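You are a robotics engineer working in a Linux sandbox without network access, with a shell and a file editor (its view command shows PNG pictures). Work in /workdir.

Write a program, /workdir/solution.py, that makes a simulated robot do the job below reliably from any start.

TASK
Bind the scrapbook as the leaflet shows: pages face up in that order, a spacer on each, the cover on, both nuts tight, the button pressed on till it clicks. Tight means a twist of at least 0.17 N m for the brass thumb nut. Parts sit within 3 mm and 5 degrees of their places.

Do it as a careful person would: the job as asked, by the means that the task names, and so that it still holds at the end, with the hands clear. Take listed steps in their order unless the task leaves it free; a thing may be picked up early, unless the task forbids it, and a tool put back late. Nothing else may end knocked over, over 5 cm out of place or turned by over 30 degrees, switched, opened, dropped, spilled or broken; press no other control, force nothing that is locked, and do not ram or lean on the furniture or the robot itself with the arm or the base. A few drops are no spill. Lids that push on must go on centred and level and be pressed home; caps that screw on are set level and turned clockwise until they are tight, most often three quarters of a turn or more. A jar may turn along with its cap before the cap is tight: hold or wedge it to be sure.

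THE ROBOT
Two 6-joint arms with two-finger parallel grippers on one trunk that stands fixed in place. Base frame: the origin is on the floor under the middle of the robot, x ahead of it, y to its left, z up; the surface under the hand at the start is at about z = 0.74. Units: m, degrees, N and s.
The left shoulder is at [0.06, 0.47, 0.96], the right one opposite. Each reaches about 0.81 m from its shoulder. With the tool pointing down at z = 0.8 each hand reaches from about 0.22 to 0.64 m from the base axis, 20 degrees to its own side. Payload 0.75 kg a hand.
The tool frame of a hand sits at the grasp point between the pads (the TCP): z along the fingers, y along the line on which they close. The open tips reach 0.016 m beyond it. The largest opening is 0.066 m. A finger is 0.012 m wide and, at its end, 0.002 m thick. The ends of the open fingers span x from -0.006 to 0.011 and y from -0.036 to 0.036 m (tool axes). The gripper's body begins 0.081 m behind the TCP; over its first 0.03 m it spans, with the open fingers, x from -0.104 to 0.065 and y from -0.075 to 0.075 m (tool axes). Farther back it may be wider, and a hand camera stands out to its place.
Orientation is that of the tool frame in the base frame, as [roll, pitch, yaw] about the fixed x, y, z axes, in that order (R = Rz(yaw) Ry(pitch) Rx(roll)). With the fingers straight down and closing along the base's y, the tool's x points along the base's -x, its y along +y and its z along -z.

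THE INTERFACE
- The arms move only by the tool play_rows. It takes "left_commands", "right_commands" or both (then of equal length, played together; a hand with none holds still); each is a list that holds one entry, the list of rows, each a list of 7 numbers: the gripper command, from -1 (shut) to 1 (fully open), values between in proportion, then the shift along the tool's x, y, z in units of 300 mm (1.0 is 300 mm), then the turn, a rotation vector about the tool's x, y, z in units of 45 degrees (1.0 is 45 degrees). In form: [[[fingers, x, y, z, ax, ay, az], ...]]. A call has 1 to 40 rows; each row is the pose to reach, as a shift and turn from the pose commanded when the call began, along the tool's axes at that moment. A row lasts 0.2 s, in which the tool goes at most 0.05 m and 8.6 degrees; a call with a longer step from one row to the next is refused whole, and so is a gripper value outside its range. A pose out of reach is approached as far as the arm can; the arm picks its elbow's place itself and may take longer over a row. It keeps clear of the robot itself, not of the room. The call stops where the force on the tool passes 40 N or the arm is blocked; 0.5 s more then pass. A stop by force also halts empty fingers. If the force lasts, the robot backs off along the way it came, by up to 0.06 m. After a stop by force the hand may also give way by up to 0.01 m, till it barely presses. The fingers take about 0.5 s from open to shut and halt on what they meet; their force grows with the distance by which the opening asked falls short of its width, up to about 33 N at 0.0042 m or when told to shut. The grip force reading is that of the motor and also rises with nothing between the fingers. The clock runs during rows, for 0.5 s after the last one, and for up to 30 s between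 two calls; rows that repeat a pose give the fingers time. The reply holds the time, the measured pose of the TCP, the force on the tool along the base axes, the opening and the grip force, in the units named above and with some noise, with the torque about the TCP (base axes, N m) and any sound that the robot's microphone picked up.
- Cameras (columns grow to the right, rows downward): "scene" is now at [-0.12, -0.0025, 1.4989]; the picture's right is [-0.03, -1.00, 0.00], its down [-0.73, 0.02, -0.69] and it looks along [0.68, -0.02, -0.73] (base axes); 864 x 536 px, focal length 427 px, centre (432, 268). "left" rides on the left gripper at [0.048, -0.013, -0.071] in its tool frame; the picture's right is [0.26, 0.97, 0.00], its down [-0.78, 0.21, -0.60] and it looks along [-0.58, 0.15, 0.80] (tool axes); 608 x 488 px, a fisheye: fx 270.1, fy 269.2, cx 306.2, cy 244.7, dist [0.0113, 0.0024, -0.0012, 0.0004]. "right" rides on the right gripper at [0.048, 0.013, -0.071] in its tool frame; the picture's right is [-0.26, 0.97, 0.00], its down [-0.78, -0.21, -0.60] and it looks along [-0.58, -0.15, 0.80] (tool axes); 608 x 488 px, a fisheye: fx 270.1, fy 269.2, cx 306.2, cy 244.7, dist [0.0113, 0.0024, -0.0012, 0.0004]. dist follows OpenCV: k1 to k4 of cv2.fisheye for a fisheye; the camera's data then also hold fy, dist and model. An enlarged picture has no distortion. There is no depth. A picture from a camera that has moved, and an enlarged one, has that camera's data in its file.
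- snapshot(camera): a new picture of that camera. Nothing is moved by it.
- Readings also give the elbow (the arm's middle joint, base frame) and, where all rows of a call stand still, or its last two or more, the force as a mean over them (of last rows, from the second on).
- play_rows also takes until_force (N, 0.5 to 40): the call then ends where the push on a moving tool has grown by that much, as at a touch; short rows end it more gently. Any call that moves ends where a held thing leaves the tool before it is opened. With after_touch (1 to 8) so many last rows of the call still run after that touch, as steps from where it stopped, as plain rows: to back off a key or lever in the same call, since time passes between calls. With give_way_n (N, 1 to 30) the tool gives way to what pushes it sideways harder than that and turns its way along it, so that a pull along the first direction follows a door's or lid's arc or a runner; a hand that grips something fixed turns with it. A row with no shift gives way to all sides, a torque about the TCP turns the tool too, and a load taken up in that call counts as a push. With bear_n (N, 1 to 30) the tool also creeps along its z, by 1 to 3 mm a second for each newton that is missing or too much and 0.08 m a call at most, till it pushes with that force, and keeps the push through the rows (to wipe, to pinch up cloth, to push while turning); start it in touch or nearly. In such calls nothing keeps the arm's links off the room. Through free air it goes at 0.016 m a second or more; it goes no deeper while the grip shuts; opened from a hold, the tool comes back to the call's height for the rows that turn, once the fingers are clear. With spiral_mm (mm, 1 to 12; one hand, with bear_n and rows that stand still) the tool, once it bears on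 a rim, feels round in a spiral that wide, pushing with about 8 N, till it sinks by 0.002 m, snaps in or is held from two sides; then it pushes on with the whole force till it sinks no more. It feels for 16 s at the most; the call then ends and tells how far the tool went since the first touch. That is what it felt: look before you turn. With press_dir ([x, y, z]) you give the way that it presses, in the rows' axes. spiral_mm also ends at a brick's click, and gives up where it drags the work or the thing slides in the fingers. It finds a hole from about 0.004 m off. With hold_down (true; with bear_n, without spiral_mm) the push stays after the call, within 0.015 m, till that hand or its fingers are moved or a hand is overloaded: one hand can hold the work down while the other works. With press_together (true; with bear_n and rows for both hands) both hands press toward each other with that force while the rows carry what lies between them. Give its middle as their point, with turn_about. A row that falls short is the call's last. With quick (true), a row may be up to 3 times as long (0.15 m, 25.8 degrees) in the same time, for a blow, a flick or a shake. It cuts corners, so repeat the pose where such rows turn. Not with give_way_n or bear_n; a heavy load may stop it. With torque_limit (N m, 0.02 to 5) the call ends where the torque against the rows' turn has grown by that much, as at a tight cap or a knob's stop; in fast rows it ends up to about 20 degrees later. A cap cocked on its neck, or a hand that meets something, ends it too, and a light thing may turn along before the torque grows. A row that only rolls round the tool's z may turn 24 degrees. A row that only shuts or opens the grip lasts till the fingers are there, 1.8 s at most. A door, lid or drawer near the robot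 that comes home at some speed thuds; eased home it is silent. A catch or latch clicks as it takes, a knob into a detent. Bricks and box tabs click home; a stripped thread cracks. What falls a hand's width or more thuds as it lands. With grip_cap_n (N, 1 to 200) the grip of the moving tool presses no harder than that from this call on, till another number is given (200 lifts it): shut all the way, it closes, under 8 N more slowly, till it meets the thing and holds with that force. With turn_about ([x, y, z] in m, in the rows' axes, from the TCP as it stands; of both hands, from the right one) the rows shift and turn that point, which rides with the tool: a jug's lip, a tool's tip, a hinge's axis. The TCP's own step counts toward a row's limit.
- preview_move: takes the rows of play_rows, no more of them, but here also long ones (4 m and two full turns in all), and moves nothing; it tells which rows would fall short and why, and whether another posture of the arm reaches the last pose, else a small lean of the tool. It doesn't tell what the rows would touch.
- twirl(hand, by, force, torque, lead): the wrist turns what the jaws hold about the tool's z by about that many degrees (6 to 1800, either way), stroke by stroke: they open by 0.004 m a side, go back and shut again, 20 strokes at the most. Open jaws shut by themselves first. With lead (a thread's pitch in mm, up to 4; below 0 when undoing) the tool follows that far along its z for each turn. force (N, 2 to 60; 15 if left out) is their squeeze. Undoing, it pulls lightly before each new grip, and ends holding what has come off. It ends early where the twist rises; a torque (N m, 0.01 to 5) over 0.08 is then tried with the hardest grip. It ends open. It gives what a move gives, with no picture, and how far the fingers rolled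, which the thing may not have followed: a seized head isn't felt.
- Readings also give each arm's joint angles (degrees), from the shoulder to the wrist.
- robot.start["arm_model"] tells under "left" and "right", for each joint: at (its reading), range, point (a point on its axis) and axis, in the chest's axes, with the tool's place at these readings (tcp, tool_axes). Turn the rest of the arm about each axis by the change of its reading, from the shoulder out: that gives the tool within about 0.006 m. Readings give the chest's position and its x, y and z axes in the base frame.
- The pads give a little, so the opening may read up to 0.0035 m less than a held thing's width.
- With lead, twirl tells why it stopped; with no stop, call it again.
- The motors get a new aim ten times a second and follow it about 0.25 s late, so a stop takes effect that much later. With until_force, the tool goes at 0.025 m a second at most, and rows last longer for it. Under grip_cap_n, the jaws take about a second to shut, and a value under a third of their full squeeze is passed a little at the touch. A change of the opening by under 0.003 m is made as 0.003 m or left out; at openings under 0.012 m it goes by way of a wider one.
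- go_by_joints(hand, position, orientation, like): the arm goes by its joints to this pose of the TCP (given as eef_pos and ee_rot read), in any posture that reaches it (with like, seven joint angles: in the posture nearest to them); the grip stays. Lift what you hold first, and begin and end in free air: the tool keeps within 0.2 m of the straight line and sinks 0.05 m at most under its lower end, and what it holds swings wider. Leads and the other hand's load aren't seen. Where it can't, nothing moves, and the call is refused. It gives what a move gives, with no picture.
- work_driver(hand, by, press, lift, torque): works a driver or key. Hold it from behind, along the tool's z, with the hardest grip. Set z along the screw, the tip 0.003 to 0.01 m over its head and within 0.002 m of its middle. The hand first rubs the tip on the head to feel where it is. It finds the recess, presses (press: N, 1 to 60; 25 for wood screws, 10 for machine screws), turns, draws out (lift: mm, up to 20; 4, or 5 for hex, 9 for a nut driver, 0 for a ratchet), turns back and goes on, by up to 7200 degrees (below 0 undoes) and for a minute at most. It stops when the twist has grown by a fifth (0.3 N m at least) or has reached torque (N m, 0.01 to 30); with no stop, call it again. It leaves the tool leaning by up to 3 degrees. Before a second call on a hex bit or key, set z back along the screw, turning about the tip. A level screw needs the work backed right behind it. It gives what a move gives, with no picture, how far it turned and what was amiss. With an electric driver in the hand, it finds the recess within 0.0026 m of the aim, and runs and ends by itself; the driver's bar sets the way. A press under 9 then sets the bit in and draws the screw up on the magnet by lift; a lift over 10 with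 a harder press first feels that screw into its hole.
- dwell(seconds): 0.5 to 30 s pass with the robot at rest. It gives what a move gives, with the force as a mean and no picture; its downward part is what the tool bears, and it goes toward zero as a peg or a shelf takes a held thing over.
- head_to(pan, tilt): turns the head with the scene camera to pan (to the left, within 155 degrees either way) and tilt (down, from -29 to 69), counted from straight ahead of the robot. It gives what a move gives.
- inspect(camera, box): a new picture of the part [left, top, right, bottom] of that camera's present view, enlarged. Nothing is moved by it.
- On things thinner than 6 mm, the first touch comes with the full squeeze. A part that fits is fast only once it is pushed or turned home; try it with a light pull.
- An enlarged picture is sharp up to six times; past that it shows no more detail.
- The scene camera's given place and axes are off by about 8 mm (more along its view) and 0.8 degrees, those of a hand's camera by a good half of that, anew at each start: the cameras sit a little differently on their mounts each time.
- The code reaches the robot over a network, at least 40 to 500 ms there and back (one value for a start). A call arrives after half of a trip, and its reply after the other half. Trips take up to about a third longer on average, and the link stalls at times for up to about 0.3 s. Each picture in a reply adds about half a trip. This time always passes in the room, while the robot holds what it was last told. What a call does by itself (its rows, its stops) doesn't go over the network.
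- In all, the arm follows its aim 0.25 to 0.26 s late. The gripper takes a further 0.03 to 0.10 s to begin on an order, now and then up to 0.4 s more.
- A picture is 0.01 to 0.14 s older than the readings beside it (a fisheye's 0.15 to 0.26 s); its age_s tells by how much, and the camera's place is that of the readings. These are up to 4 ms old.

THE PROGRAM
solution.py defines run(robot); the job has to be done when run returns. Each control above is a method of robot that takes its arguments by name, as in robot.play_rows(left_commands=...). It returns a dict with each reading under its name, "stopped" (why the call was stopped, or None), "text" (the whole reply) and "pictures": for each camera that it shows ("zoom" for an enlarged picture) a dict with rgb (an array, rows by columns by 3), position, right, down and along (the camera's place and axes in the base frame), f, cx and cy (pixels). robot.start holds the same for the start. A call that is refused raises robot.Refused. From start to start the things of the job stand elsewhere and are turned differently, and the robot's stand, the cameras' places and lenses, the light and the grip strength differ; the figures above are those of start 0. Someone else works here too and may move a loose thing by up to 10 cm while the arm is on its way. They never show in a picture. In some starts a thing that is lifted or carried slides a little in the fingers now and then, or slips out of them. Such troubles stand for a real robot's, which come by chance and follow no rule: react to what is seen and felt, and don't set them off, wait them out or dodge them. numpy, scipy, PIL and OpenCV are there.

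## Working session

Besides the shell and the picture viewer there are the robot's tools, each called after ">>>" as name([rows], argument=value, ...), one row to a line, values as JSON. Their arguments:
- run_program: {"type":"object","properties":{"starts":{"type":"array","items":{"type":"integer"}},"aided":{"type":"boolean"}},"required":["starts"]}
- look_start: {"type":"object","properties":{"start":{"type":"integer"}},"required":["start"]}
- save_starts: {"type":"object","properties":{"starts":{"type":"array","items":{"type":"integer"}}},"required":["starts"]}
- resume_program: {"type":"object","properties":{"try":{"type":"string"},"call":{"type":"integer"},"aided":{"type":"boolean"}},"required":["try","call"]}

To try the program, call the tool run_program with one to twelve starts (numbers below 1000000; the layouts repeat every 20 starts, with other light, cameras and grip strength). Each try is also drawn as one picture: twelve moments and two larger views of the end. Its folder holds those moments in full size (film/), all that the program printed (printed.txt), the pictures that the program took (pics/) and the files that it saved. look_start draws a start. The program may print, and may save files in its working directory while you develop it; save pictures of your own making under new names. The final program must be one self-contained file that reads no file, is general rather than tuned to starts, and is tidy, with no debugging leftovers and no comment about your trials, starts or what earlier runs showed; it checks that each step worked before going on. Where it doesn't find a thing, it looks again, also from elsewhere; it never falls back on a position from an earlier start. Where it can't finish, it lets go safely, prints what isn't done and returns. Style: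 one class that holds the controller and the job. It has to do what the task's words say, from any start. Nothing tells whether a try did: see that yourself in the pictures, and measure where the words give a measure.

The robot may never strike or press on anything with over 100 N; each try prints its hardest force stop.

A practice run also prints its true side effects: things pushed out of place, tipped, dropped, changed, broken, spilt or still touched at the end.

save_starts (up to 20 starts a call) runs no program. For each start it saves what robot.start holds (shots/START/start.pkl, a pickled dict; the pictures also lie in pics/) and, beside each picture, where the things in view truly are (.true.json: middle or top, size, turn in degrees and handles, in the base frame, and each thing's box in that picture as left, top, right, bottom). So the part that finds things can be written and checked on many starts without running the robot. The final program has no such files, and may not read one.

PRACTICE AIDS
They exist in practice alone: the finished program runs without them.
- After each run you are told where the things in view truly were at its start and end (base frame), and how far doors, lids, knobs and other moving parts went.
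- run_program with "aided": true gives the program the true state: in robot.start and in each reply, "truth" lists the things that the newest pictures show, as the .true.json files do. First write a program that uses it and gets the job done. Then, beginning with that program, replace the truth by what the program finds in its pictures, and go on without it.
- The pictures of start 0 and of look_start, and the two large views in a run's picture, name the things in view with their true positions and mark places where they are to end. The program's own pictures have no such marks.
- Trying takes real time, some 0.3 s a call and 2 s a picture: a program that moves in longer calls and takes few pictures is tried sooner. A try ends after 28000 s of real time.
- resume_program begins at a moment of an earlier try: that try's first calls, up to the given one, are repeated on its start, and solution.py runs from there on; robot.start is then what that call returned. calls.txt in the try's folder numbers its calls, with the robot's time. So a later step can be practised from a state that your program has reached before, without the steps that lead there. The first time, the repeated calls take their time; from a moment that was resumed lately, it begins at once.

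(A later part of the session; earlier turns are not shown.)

View /tmp/m.png

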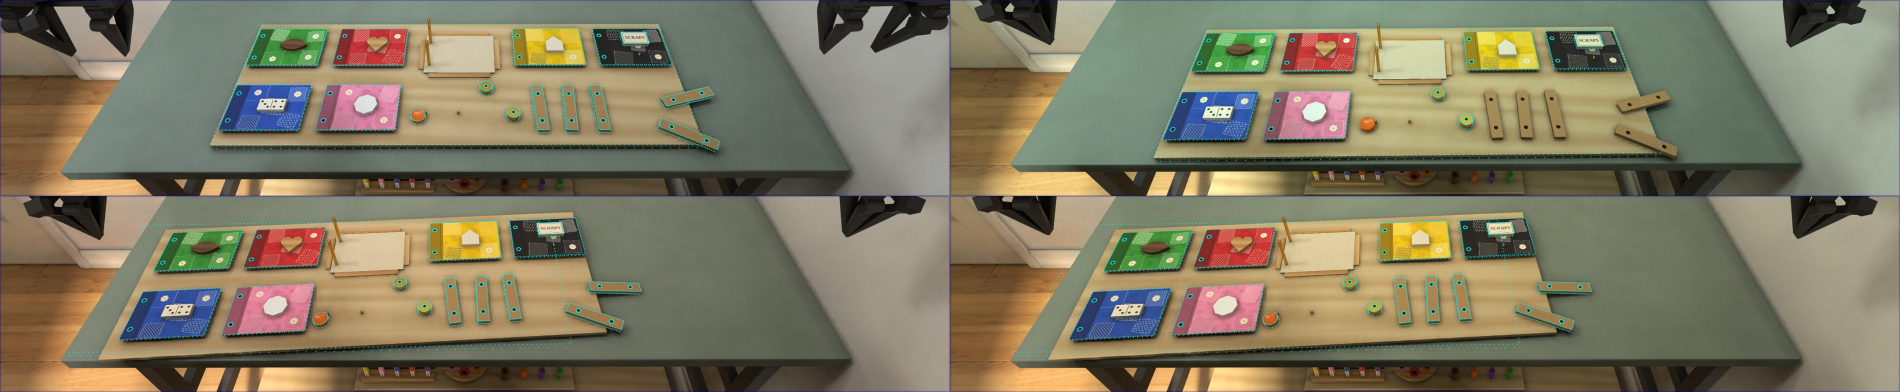

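```bash
cd /workdir && ls && wc -l src/* dev/*.py && cat src/00_geom.py src/05_parts.py
```

```text
dev
lay.py
m.py
pics
runs
shots
solution.py
src
start0
   157 src/00_geom.py
    42 src/05_parts.py
   189 src/10_edges.py
   205 src/15_find.py
    63 src/20_calib.py
   112 src/25_plan.py
   191 src/30_control.py
   257 src/40_job.py
    13 dev/a1.py
    13 dev/a2.py
    26 dev/a3.py
    23 dev/a4.py
    27 dev/a5.py
    28 dev/a6.py
    43 dev/a7.py
    24 dev/b1.py
    10 dev/b2.py
    49 dev/base.py
    28 dev/e1.py
    33 dev/e2.py
    25 dev/e3.py
    40 dev/e4.py
    30 dev/e5.py
    13 dev/e6.py
    11 dev/e7.py
    12 dev/e8.py
    48 dev/hooks.py
    25 dev/kin.py
    17 dev/lib.py
    12 dev/mk.py
    11 dev/mont.py
    11 dev/v0.py
    30 dev/v1.py
     9 dev/v2.py
    20 dev/v3.py
    20 dev/v4.py
   102 dev/vis.py
  1969 total
"""Binds the scrapbook: stacks pages and spacers on the posts, adds the cover, the nuts and the button."""
from types import SimpleNamespace as Record

import cv2
import numpy as np
from scipy.optimize import least_squares
from scipy.spatial.transform import Rotation

HANDS = ('left', 'right')
JOINTS = [0, 1, 3, 4, 5, 6]
MM = 0.001
DEG = np.pi / 180
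ROW = np.array([0.3] * 3 + [45 * DEG] * 3)

Unfinished = RuntimeError


# ---------------------------------------------------------------- poses

def pose(position=(0, 0, 0), turn=(0, 0, 0)):
    """4 x 4 pose from a position and a rotation vector or matrix."""
    out = np.eye(4)
    turn = np.asarray(turn, float)
    out[:3, :3] = turn if turn.ndim == 2 else cv2.Rodrigues(turn)[0]
    out[:3, 3] = position
    return out


def step(twist):
    return pose(twist[:3], twist[3:])


def twist_of(frame):
    skew = np.array([frame[2, 1] - frame[1, 2], frame[0, 2] - frame[2, 0], frame[1, 0] - frame[0, 1]]) / 2
    sine, cosine = np.linalg.norm(skew), (np.trace(frame[:3, :3]) - 1) / 2
    if cosine < 0:
        return np.r_[frame[:3, 3], Rotation.from_matrix(frame[:3, :3]).as_rotvec()]
    return np.r_[frame[:3, 3], skew * (np.arctan2(sine, cosine) / sine if sine > 1e-12 else 1)]


def inverse(frame):
    return pose(-frame[:3, :3].T @ frame[:3, 3], frame[:3, :3].T)


def carry(frame, points):
    return np.asarray(points) @ frame[:3, :3].T + frame[:3, 3]


def shifted(frame, x=0.0, y=0.0, z=0.0):
    """The frame moved along the base axes."""
    return pose((x, y, z)) @ frame


def flat(position, yaw):
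    return pose(position, (0, 0, yaw))


def yaw_of(frame):
    return np.arctan2(frame[1, 0] - frame[0, 1], frame[0, 0] + frame[1, 1])


def tilt_of(frame):
    return np.arccos(np.clip(frame[2, 2], -1, 1))


def wrapped(angle, period=2 * np.pi):
    return (angle + period / 2) % period - period / 2


def squared_up(axes):
    u, _, v = np.linalg.svd(np.array(axes, float))
    return u @ v


def hand_down(position, yaw=0.0, lean=0.0):
    """Tool pose with the fingers down, leaning so that they point towards the yaw."""
    return flat(position, yaw) @ pose(turn=(0, np.pi - lean, 0))


def between(start, end, part):
    change = twist_of(inverse(start) @ end)
    return start @ step(change * part)


# ---------------------------------------------------------------- kinematics

def chain(arm, q):
    """Tool pose and Jacobian of the arm model at the joint angles q."""
    frame, axes, points = np.eye(4), [], []
    for axis, point, angle in zip(arm.axes, arm.points, q - arm.home):
        axes.append(frame[:3, :3] @ axis)
        points.append(carry(frame, point))
        turn = cv2.Rodrigues(axis * angle)[0]
        frame = frame @ pose(point - turn @ point, turn)
    tool = frame @ arm.tool
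    axes = np.array(axes)
    return tool, np.vstack([np.cross(axes, tool[:3, 3] - np.array(points)).T, axes.T])


def solve(arm, goal, q):
    """Joint angles near q at which the arm model has the goal pose."""
    q = np.array(q)
    for _ in range(40):
        tool, jacobian = chain(arm, q)
        miss = np.r_[goal[:3, 3] - tool[:3, 3], twist_of(pose(turn=goal[:3, :3] @ tool[:3, :3].T))[3:]]
        if np.abs(miss).max() < 1e-5:
            break
        change = np.linalg.solve(jacobian.T @ jacobian + 1e-5 * np.eye(6), jacobian.T @ miss)
        q += change * min(1, 0.3 / np.abs(change).max())
    return q


def true_tool(arm, q, errors=None):
    """Where the tool truly is at the readings q. The errors: joint offsets, base, camera mount."""
    errors = arm.errors if errors is None else errors
    return arm.base @ step(errors[6:12]) @ inverse(arm.base) @ chain(arm, q + errors[:6])[0]


def true_camera(arm, q, errors=None):
    errors = arm.errors if errors is None else errors
    return true_tool(arm, q, errors) @ arm.mount @ step(errors[12:18])


def readings_for(arm, goal, q):
    """The readings near q at which the tool truly has the goal pose."""
    nominal = arm.base @ inverse(step(arm.errors[6:12])) @ inverse(arm.base) @ goal
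    return solve(arm, nominal, q + arm.errors[:6]) - arm.errors[:6]


def posture_for(arm, goal):
    """The readings, elbow up, at which the tool truly has the goal pose."""
    outward = goal[:2, 3] - arm.base[:2, 3]
    heading = np.arctan2(outward[1], outward[0]) - arm.heading
    q = arm.home + np.r_[heading * arm.axes[0, 2], 0, 0, 0, 0, 0]
    q[5] = wrapped(q[5] + yaw_of(inverse(chain(arm, q)[0]) @ goal))
    return readings_for(arm, goal, q)


def camera_pose(picture):
    return pose(picture['position'], squared_up([picture['right'], picture['down'], picture['along']]).T)


def read_pose(reply, hand):
    return pose(reply[hand + '_eef_pos'], Rotation.from_euler('xyz', reply[hand + '_ee_rot'], degrees=True).as_matrix())


def new_arm(start, hand):
    model, chest = start['arm_model'][hand], pose(start['chest position'], squared_up(start['chest axes']).T)
    axes = np.array(model['axis'])[JOINTS] @ chest[:3, :3].T
    points = carry(chest, np.array(model['point'])[JOINTS])
    tool = chest @ pose(model['tcp'], squared_up(model['tool_axes']).T)
    home = np.radians(model['at'])[JOINTS]
    return Record(hand=hand, side=1 if hand == 'left' else -1, axes=axes / np.linalg.norm(axes, axis=1)[:, None],
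                  heading=np.arctan2(*(tool[:3, 3] - points[1])[1::-1]), points=points, tool=tool, home=home, base=pose(points[1]), q=home.copy(), lag=np.zeros(6),
                  limits=np.radians(model['range'])[JOINTS], errors=np.zeros(18), sightings=[], opening=OPEN,
                  covariance=np.diag(ERROR_SPREAD ** 2),
                  mount=inverse(tool) @ camera_pose(start['pictures'][hand]))


# ---------------------------------------------------------------- the robot and the kit

TIP = 0.016
# Slices of a finger: height over the tip, back and front (tool x), thickness.
FINGER = [(0.0, -0.001, 0.009, 0.002), (0.040, -0.006, 0.018, 0.018), (0.050, -0.007, 0.021, 0.042),
          (0.080, -0.012, 0.026, 0.048)]
# Edges are sought in brightness and two colour differences; weaker ones than FAINT count little.
CONTRAST = np.array([[0.35, 0.9, 0.0], [0.45, -0.9, 0.7], [0.2, 0.0, -0.7]], np.float32)
FAINT = 4.0

# Heights are counted from the project board, whose top is set to BOARD_TOP.
BOARD_TOP = 0.751
BOARD = (0.30, 0.86, 0.011)
TABLE_TOP = BOARD_TOP - BOARD[2]
SHEET = (0.140, 0.100, 0.003)
SPACER = (0.100, 0.020, 0.008)
NUT = (0.024, 0.013)
BUTTON = (0.026, 0.010)
RISER = 0.007
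# In a sheet's frame, x runs from the spine to the fore edge and the origin is in the middle of its face.
SPINE = -0.060
HOLE_OFFSET = 0.030
POST_TOP = 0.071
RELIEF = 0.008
LABEL = (0.052, 0.032, 0.010, 0.016)
STUD = (0.010, -0.026, 0.007)

# Tints: hue, its tolerance, range of saturation, range of brightness.
TINTS = {'green': (120, 35, (0.35, 1), (30, 255)), 'red': (358, 9, (0.6, 1), (50, 255)),
         'blue': (225, 25, (0.45, 1), (30, 255)), 'yellow': (47, 8, (0.65, 1), (70, 255)),
         'pink': (338, 16, (0.3, 0.75), (70, 255)), 'cover': (0, 180, (0, 0.6), (0, 70)),
         'board': (36, 14, (0.25, 0.7), (70, 255)), 'spacer': (28, 12, (0.35, 0.95), (20, 255)),
         'nut': (39, 9, (0.66, 1), (70, 255)), 'button': (16, 9, (0.72, 1), (90, 255))}
WOOD = np.array([185.0, 150.0, 105.0])
PAPER = {'green': (75, 142, 61), 'red': (195, 68, 66), 'blue': (56, 83, 155), 'yellow': (213, 185, 66),
         'pink': (208, 133, 152), 'cover': (69, 63, 56)}
PAGES = ('green', 'red', 'blue', 'yellow', 'pink')
SHEETS = (*PAGES, 'cover')
RESTING = dict.fromkeys(SHEETS, BOARD_TOP + RISER + SHEET[2]) | {'spacer': BOARD_TOP + SPACER[2] / 2}
NAMES = {name: name + ' page' for name in PAGES} | {name: name for name in ('cover', 'spacer', 'nut', 'button')}
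```

```bash
cd /workdir && cat src/10_edges.py src/15_find.py
```

```text
# ---------------------------------------------------------------- pictures

def new_view(picture, frame, rgb=None):
    """A picture with its lens and its camera's pose. `clear` marks the pixels that show the work."""
    rgb = picture['rgb'] if rgb is None else rgb
    smooth = cv2.GaussianBlur(rgb.astype(np.float32), (0, 0), 0.6)
    clear = np.zeros(rgb.shape[:2], np.uint8)
    clear[3:-3, 3:-3] = 1
    return Record(frame=frame, rgb=smooth, colour=smooth @ CONTRAST, clear=clear, dist=picture.get('dist'),
                  focal=np.array([picture['f'], picture.get('fy', picture['f'])]),
                  centre=np.array([picture['cx'], picture['cy']]) - 0.5)


def project(view, points):
    local = carry(inverse(view.frame), points)
    if view.dist is None:
        return local[:, :2] / np.maximum(local[:, 2:], 1e-3) * view.focal + view.centre
    radius = np.hypot(local[:, 0], local[:, 1]) + 1e-9
    angle = np.arctan2(radius, local[:, 2])
    bent = angle * np.polyval([*view.dist[::-1], 1], angle ** 2)
    return local[:, :2] * (bent / radius)[:, None] * view.focal + view.centre


def sample(image, pixels, mode=cv2.INTER_LINEAR):
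    pixels = np.asarray(pixels, np.float32)
    return cv2.remap(image, pixels[..., 0], pixels[..., 1], mode)


def shown(view, points):
    """Which of the points lie in a clear part of the picture."""
    return sample(view.clear, project(view, points)[:, None], cv2.INTER_NEAREST)[:, 0] > 0


def hide(view, corners):
    """Marks what lies behind the convex body with these corners as not clear."""
    if view.dist is not None:
        parts = np.linspace(0, 1, 9)[:, None, None]
        corners = (corners * parts + np.roll(corners, 1, axis=0) * (1 - parts)).reshape(-1, 3)
    cv2.fillConvexPoly(view.clear, cv2.convexHull(np.rint(project(view, corners)).astype(np.int32)), 0)


def hide_fingers(view, tool, gap):
    """Marks the fingers, whatever is dark right beside them and the lens's dark corners as not clear."""
    for side in (-1, 1):
        slices = np.array([[(x, side * (gap / 2 + y), TIP - height)
                            for x, y in [(back, 0), (front, 0), (front, thick), (back, thick)]]
                           for height, back, front, thick in FINGER])
        for lower, upper in zip(slices, slices[1:]):
            for part in np.linspace(0, 0.75, 4):
                hide(view, carry(tool, np.vstack([lower * (1 - k) + upper * k for k in (part, part + 0.25)])))
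    beside = cv2.erode(view.clear, disc(14)) == 0
    beside[:20] = False
    view.clear[beside & (view.rgb.max(axis=2) < 60)] = 0
    rows, columns = np.indices(view.clear.shape)
    view.clear[np.hypot(columns - view.centre[0], rows - view.centre[1]) > 299] = 0
    view.clear = cv2.erode(view.clear, disc(2))


def disc(radius):
    return cv2.getStructuringElement(cv2.MORPH_ELLIPSE, (2 * radius + 1, 2 * radius + 1))


def tinted(rgb, tint):
    """Where the colours have the tint: hue, hue tolerance, saturation range and brightness range."""
    hue, spread, saturation, brightness = tint
    h, s, v = np.moveaxis(cv2.cvtColor(rgb, cv2.COLOR_RGB2HSV), -1, 0)
    return ((np.abs(wrapped(h - hue, 360)) <= spread) & (s >= saturation[0]) & (s <= saturation[1])
            & (v >= brightness[0]) & (v <= brightness[1]))


# ---------------------------------------------------------------- edge models
# A model has a row for each point on an edge: the point, the edge's direction, the normals of the
# two faces that meet there and, for the outline of a round side, its offset from the axis.

def edge(start, end, face, other, spacing, bulge=0.0):
    start, end = np.array(start, float), np.array(end, float)
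    length = np.linalg.norm(end - start)
    count = max(1, round(length / spacing))
    return np.array([[*(start + (end - start) * (k + 0.5) / count), *(end - start) / length, *face, *other, bulge]
                     for k in range(count)])


def prism(corners, bottom, top, spacing, foot=True):
    """The edges of an upright prism whose corners run anticlockwise."""
    edges = []
    for a, b in zip(corners, np.roll(corners, -1, axis=0)):
        side = np.r_[b[1] - a[1], a[0] - b[0], 0] / np.linalg.norm(np.subtract(b, a))
        edges.append(edge((*a, top), (*b, top), side, (0, 0, 1), spacing))
        if foot:
            edges.append(edge((*a, bottom), (*b, bottom), side, (0, 0, -1), 2 * spacing))
    return np.vstack(edges)


def oblong(length, width, x=0.0, y=0.0):
    return np.array([(1, 1), (-1, 1), (-1, -1), (1, -1)]) * (length / 2, width / 2) + (x, y)


def circle(radius, count, x=0.0, y=0.0):
    angles = np.arange(count) * 2 * np.pi / count
    return radius * np.c_[np.cos(angles), np.sin(angles)] + (x, y)


def rim(radius, centre, count=16, up=1, outer=False):
    """A round edge in a level face: of a hole or, if outer, of a round side."""
    return np.array([[*(np.r_[x, y, 0] * radius + centre), -y, x, 0, 0, 0, up, *((x, y, 0) if outer else (0, 0, up)), 0]
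                     for x, y in circle(1, count)])


def rod(radius, x, y, bottom, top, spacing):
    return np.vstack([edge((x, y, bottom), (x, y, top), (0, 0, 0), (0, 0, 0), spacing, side * radius)
                      for side in (-1, 1)])


def placed(model, frame):
    turned = (model[:, :12].reshape(-1, 4, 3) @ frame[:3, :3].T).reshape(-1, 12)
    turned[:, :3] += frame[:3, 3]
    return np.c_[turned, model[:, 12]]


def visible_edges(view, model, at):
    """Points (in the model's frame) of the edges in sight, and the normals to them in the picture."""
    sight = carry(inverse(at), view.frame[:3, 3]) - model[:, :3]
    sight /= np.linalg.norm(sight, axis=1)[:, None]
    across = np.cross(model[:, 3:6], sight)
    slant = np.linalg.norm(across, axis=1)
    points = model[:, :3] + across * (model[:, 12] / (slant + 1e-9))[:, None]
    facing = (np.einsum('nfk,nk->nf', model[:, 6:12].reshape(-1, 2, 3), sight) > 0.02).any(axis=1)
    seen = (facing | (model[:, 12] != 0)) & (slant > 0.1) & shown(view, carry(at, points))
    points = points[seen]
    along = project(view, carry(at, points + 1e-4 * model[seen, 3:6])) - project(view, carry(at, points))
    along /= np.linalg.norm(along, axis=1)[:, None]
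    return points, np.c_[along[:, 1], -along[:, 0]]


def edges_near(view, pixels, normals, reach):
    """Offsets along the normals and strengths of the strongest edges within reach of each pixel."""
    offsets = np.arange(-reach - 1, reach + 1.1, 0.5 if reach < 8 else 1.0)
    lines = pixels[:, None] + offsets[:, None] * normals[:, None]
    along = np.c_[-normals[:, 1], normals[:, 0]][:, None]
    change = sum(sample(view.colour, lines + k * along + 0.6 * normals[:, None])
                 - sample(view.colour, lines + k * along - 0.6 * normals[:, None]) for k in (-1.3, 0, 1.3))
    slope = np.linalg.norm(change, axis=2) / 3.6 * sample(view.clear, lines, cv2.INTER_NEAREST)
    before, here, after = slope[:, :-2], slope[:, 1:-1], slope[:, 2:]
    peaks = np.where((here > before) & (here >= after) & (before > 0) & (after > 0), here, 0)
    exact = offsets[1:-1] + (offsets[1] - offsets[0]) * (after - before) / (2 * (2 * here - before - after) + 1e-6)
    best = np.argsort(-peaks, axis=1)[:, :3 + reach // 5]
    strength = np.take_along_axis(peaks, best, axis=1)
    return np.take_along_axis(exact, best, axis=1), strength ** 2 / (strength ** 2 + FAINT ** 2)


def fit(view, model, guess, spread, tries=40):
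    """The pose near the guess at which the model's edges lie on edges of the picture.

    The spread is the guess's uncertainty: six deviations in the model's frame or a matrix of such twists.
    The result has the pose, the share of the edges that were found, their number and the information on the pose.
    """
    basis = np.diag(spread) if np.ndim(spread) == 1 else np.asarray(spread)
    state = np.zeros(basis.shape[1])
    for stage in range(3):
        at = guess @ step(basis @ state)
        points, normals = visible_edges(view, model, at)
        if len(points) < 12:
            return Record(at=guess, share=0.0, count=0, information=np.zeros((6, 6)))
        pixels = project(view, carry(at, points))
        slopes = np.array([((project(view, carry(at @ step(1e-4 * unit), points)) - pixels) * normals).sum(axis=1)
                           for unit in np.eye(6)]).T / 1e-4
        jacobian = slopes @ basis
        wide = np.percentile(np.linalg.norm(jacobian, axis=1), 80)
        reach = int(np.clip(2.5 * wide, 4, 60)) if stage == 0 else 4
        offsets, strengths = edges_near(view, pixels, normals, reach)
        offsets += (jacobian @ state)[:, None]
        states = np.random.default_rng(0).normal(size=(tries if stage == 0 else 1, len(state)))
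        states[0] = state
        weight = min(0.5, 60 / len(points))
        for blur in np.r_[np.geomspace(max(reach / 6, 1.0), 0.6, 9), 0.6, 0.6]:
            misses = offsets - (states @ jacobian.T)[..., None]
            pulls = strengths * np.exp(-0.5 * np.minimum((misses / blur) ** 2, 50))
            found = pulls.sum(axis=2)
            trust = weight / blur ** 2 / (found + 0.15)
            curvature = (jacobian.T * (trust * found)[:, None]) @ jacobian + np.eye(len(state))
            pull = (trust * (pulls * misses).sum(axis=2)) @ jacobian - states
            states += np.linalg.solve(curvature, pull[..., None])[..., 0]
        best = np.argmax(weight * np.log(found + 0.15).sum(axis=1) - 0.5 * (states ** 2).sum(axis=1))
        state = states[best]
    hits = ((np.abs(misses[best]) < 1.0) & (strengths > 0.3)).any(axis=1)
    return Record(at=guess @ step(basis @ state), share=hits.mean(), count=int(hits.sum()),
                  information=(slopes.T * (trust * found)[best]) @ slopes)


def sheet_model():
    holes = [rim(0.0038, (SPINE, y, 0)) for y in (-HOLE_OFFSET, HOLE_OFFSET)]
    return np.vstack([prism(oblong(*SHEET[:2]), -SHEET[2], 0, 0.004), *holes])


def spacer_model():
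    body = prism(oblong(*SPACER[:2]), -SPACER[2] / 2, SPACER[2] / 2, 0.003, foot=False)
    return np.vstack([body, placed(body, pose(turn=(np.pi, 0, 0))), SPACER_HOLES])


def round_model(size, hole=None):
    radius, height = size[0] / 2, size[1]
    edges = [rim(radius, (0, 0, 0), 32, outer=True), rim(radius, (0, 0, -height), 20, up=-1, outer=True),
             rod(radius, 0, 0, -height, 0, 0.003)]
    return np.vstack(edges + ([rim(hole / 2, (0, 0, 0))] if hole else []))


def posts_model(bare_from):
    """The posts above that height, in the back cover's frame."""
    return np.vstack([rod(0.003, SPINE, y, bare_from, POST_TOP - 0.003, 0.0015) for y in (-HOLE_OFFSET, HOLE_OFFSET)])


SPACER_HOLES = np.vstack([rim(0.00375, (x, 0, up * SPACER[2] / 2), up=up)
                          for x in (-HOLE_OFFSET, HOLE_OFFSET) for up in (-1, 1)])
MODELS = {**dict.fromkeys(PAGES, sheet_model()),
          'cover': np.vstack([sheet_model(), prism(oblong(*LABEL), 0, RELIEF, 0.003)]), 'spacer': spacer_model(), 'nut': round_model(NUT, 0.0066),
          'button': round_model(BUTTON), 'board': prism(oblong(*BOARD[:2]), -BOARD[2], 0, 0.008)}


# ---------------------------------------------------------------- finding things in the scene picture

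AREA = ((0.15, 0.75), (-0.66, 0.80))
PLAN_HEIGHT = 0.76


def spread_of(level, height, tilt, yaw):
    return np.array([level * MM, level * MM, height * MM, tilt * DEG, tilt * DEG, yaw * DEG])


def plan_of(view, height):
    """The work area at that height as seen from above: a pixel to the millimetre, rows along x."""
    x, y = np.meshgrid(np.arange(*AREA[0], MM), np.arange(*AREA[1], MM), indexing='ij')
    pixels = project(view, np.c_[x.ravel(), y.ravel(), np.full(x.size, height)])
    return sample(view.rgb, pixels.reshape(*x.shape, 2))


def patches(mask, least, most, close=0, trim=0):
    """Middle, yaw of the long side and elongation of each patch of a plan's mask with an area (mm2) in that range."""
    mask = cv2.morphologyEx(mask.astype(np.uint8), cv2.MORPH_CLOSE, disc(close))
    outlines = cv2.findContours(mask, cv2.RETR_LIST, cv2.CHAIN_APPROX_SIMPLE)[0]
    mask[:] = 0
    for outline in outlines:
        if least / 2 - 8 < -cv2.contourArea(outline, oriented=True) + 1 < 2 * most:
            cv2.drawContours(mask, [outline], 0, 1, -1)
    mask = cv2.morphologyEx(mask, cv2.MORPH_OPEN, disc(trim))
    found = []
    for contour in cv2.findContours(mask, cv2.RETR_EXTERNAL, cv2.CHAIN_APPROX_SIMPLE)[0]:
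        (row, column), sides, angle = cv2.minAreaRect(contour[:, 0, ::-1].copy())
        if least <= cv2.contourArea(contour) + cv2.arcLength(contour, True) / 2 <= most:
            found.append(Record(middle=np.array([row * MM + AREA[0][0], column * MM + AREA[1][0]]),
                                yaw=(angle + 90 * (sides[1] > sides[0])) * DEG,
                                elongation=(max(sides) + 1) / (min(sides) + 1)))
    return found


def tinted_patches(plan, name, least, most, close, trim):
    """The patches of that tint under the several limits that other light may call for, each once."""
    hue, spread, saturation, brightness = TINTS[name]
    found = []
    for ease in (1.0, 0.82, 1.15, 0.65):
        tint = hue, spread, (saturation[0] * ease, saturation[1]), (brightness[0], brightness[1] * ease ** 2)
        for patch in patches(tinted(plan, tint if name == 'cover' else (*tint[:3], brightness)), least, most, close, trim):
            if all(np.linalg.norm(patch.middle - other.middle) > 0.003 for other in found):
                found.append(patch)
    return found


def best_fit(view, model, guesses, spread, tries=40):
    fits = [fit(view, model, guess, spread, tries) for guess in guesses]
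    return max(fits, key=lambda found: found.share, default=Record(share=0.0))


def distinct(fits, least, apart=0.015):
    """The poses of the fits with at least that share; of those at one place only the best."""
    kept = []
    for found in sorted(fits, key=lambda found: -found.share):
        if found.share > least and all(np.linalg.norm(found.at[:3, 3] - at[:3, 3]) > apart for at in kept):
            kept.append(found.at)
    return kept


def find_board(view):
    guesses = [flat((*patch.middle, BOARD_TOP), wrapped(patch.yaw - np.pi / 2, np.pi))
               for patch in tinted_patches(plan_of(view, BOARD_TOP), 'board', 120000, 400000, 8, 14)]
    found = best_fit(view, MODELS['board'], guesses, spread_of(12, 12, 0.8, 1.2), 100)
    if found.share > 0:
        lifted = [found.at @ pose((0, y, z)) for y in (-0.004, 0, 0.004) for z in (-0.007, 0, 0.007)]
        found = best_fit(view, MODELS['board'], lifted, spread_of(4, 5, 0.5, 0.3))
    return found.at if found.share > 0.55 else None


def colour_at(view, points):
    return np.median(sample(view.rgb, project(view, points)[:, None])[:, 0], axis=0)


def grid(length, width, x=0.0, count=12):
    return np.array([(x + u * length, v * width, 0) for u in np.linspace(-0.5, 0.5, count)
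                     for v in np.linspace(-0.5, 0.5, count)])


def balance(view, board):
    """Evens out exposure and colour cast, going by the board's wood."""
    gain = WOOD / colour_at(view, carry(board, grid(0.26, 0.5)))
    view.rgb = np.minimum(view.rgb * gain, 255).astype(np.float32)


def sheet_named(colour):
    """The sheet whose paper is nearest to that colour."""
    def shade(rgb):
        return np.r_[np.array(rgb) / np.max(rgb), 0.5 * np.log(np.max(rgb))]
    return min(SHEETS, key=lambda name: np.linalg.norm(shade(colour) - shade(PAPER[name])))


def find_sheets(view, plan):
    height = BOARD_TOP + RISER + SHEET[2]
    fits = [fit(view, MODELS[name], flat((*patch.middle, height), patch.yaw + half), spread_of(4, 2, 1.5, 3))
            for name in SHEETS for patch in tinted_patches(plan, name, 7000, 20000, 3, 6) for half in (0, np.pi)]
    found = {name: [] for name in SHEETS}
    for at in distinct(fits, 0.55, apart=0.05):
        found[sheet_named(colour_at(view, carry(at, grid(0.105, 0.09, 0.012))))].append(at)
    return found


def holes_in(plan):
    """Middles of the small round spots of a plan that are much darker than what lies round them."""
    bright = cv2.GaussianBlur(plan.max(axis=2), (0, 0), 0.8)
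    around = cv2.morphologyEx(bright, cv2.MORPH_CLOSE, disc(7))
    found = []
    for darkness in (0.3, 0.45, 0.6):
        for patch in patches(bright < darkness * around, 8, 110):
            if patch.elongation < 2.2 and all(np.linalg.norm(patch.middle - other) > 0.004 for other in found):
                found.append(patch.middle)
    return found


def tint_share(view, points, name):
    return tinted(sample(view.rgb, project(view, points)[:, None]), TINTS[name]).mean()


def moved_to_height(view, point, height):
    """The point at that height on the line of sight through the given one."""
    eye = view.frame[:3, 3]
    return eye + (point - eye) * (height - eye[2]) / (point[2] - eye[2])


def over(frame, size, point, margin=0.0):
    """Whether the point lies over or under the oblong of that size, widened by the margin."""
    return (np.abs(carry(inverse(frame), point)[..., :2]) < np.array(size[:2]) / 2 + margin).all(axis=-1)


def find_spacers(view, plan, holes, board):
    """The spacers, flat, tilted or on edge, found by their pairs of holes."""
    fits = []
    for index, one in enumerate(holes):
        for other in holes[:index]:
            strip = one + np.linspace(0.15, 0.85, 15)[:, None] * (other - one)
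            if abs(np.linalg.norm(one - other) - 2 * HOLE_OFFSET) > 0.006 or tint_share(view, strip, 'spacer') < 0.7:
                continue
            middle, yaw = (one + other) / 2, np.arctan2(*(one - other)[1::-1])
            level = (BOARD_TOP if over(board, BOARD, middle) else TABLE_TOP) + SPACER[2]
            found = fit(view, MODELS['spacer'], flat(moved_to_height(view, middle, level), yaw) @ pose((0, 0, -0.004)),
                        spread_of(1.5, 0.3, 1, 2))
            for roll in (0, 35, -35, 90, -90):
                face = flat(moved_to_height(view, middle, BOARD_TOP + 0.002), yaw) @ pose(turn=(roll * DEG, 0, 0))
                if found.share < 0.9 and face[:3, 2] @ (view.frame[:3, 3] - face[:3, 3]) > 0.2:
                    tilted = fit(view, MODELS['spacer'], face @ pose((0, 0, -0.004)), spread_of(2, 2, 8, 2))
                    found = tilted if tilted.share > found.share + 0.04 else found
            if fit(view, SPACER_HOLES, found.at, spread_of(0.3, 0.3, 0.1, 0.1)).share > 0.5:
                fits.append(found)
    return distinct(fits, 0.6)


def find_round(view, plan, holes, name):
    """The nuts, which must show a hole, or the button."""
    height = (NUT if name == 'nut' else BUTTON)[1]
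    fits = []
    for patch in tinted_patches(plan, name, 300, 1200, 1, 4):
        middle = np.r_[patch.middle, PLAN_HEIGHT]
        if patch.elongation < 1.7 and (name == 'button' or any(np.linalg.norm(middle - hole) < 0.01 for hole in holes)):
            guess = pose(moved_to_height(view, middle, BOARD_TOP + height / 2) + (0, 0, height / 2))
            fits.append(fit(view, MODELS[name], guess, spread_of(3, 0.5, 1, 0)))
    return distinct(fits, 0.55)


def find_parts(view, board):
    """For each kind of part, the poses of those that lie about."""
    plan = plan_of(view, PLAN_HEIGHT)
    parts = find_sheets(view, plan)
    holes = [np.r_[hole, PLAN_HEIGHT] for hole in holes_in(plan)]
    holes = [hole for hole in holes if not any(over(at, SHEET, hole) for name in SHEETS for at in parts[name])]
    parts |= {name: find_round(view, plan, holes, name) for name in ('nut', 'button')}
    holes = [hole for hole in holes if not any(over(at, (NUT[0], NUT[0]), hole) for at in parts['nut'])]
    return parts | {'spacer': find_spacers(view, plan, holes, board)}
```

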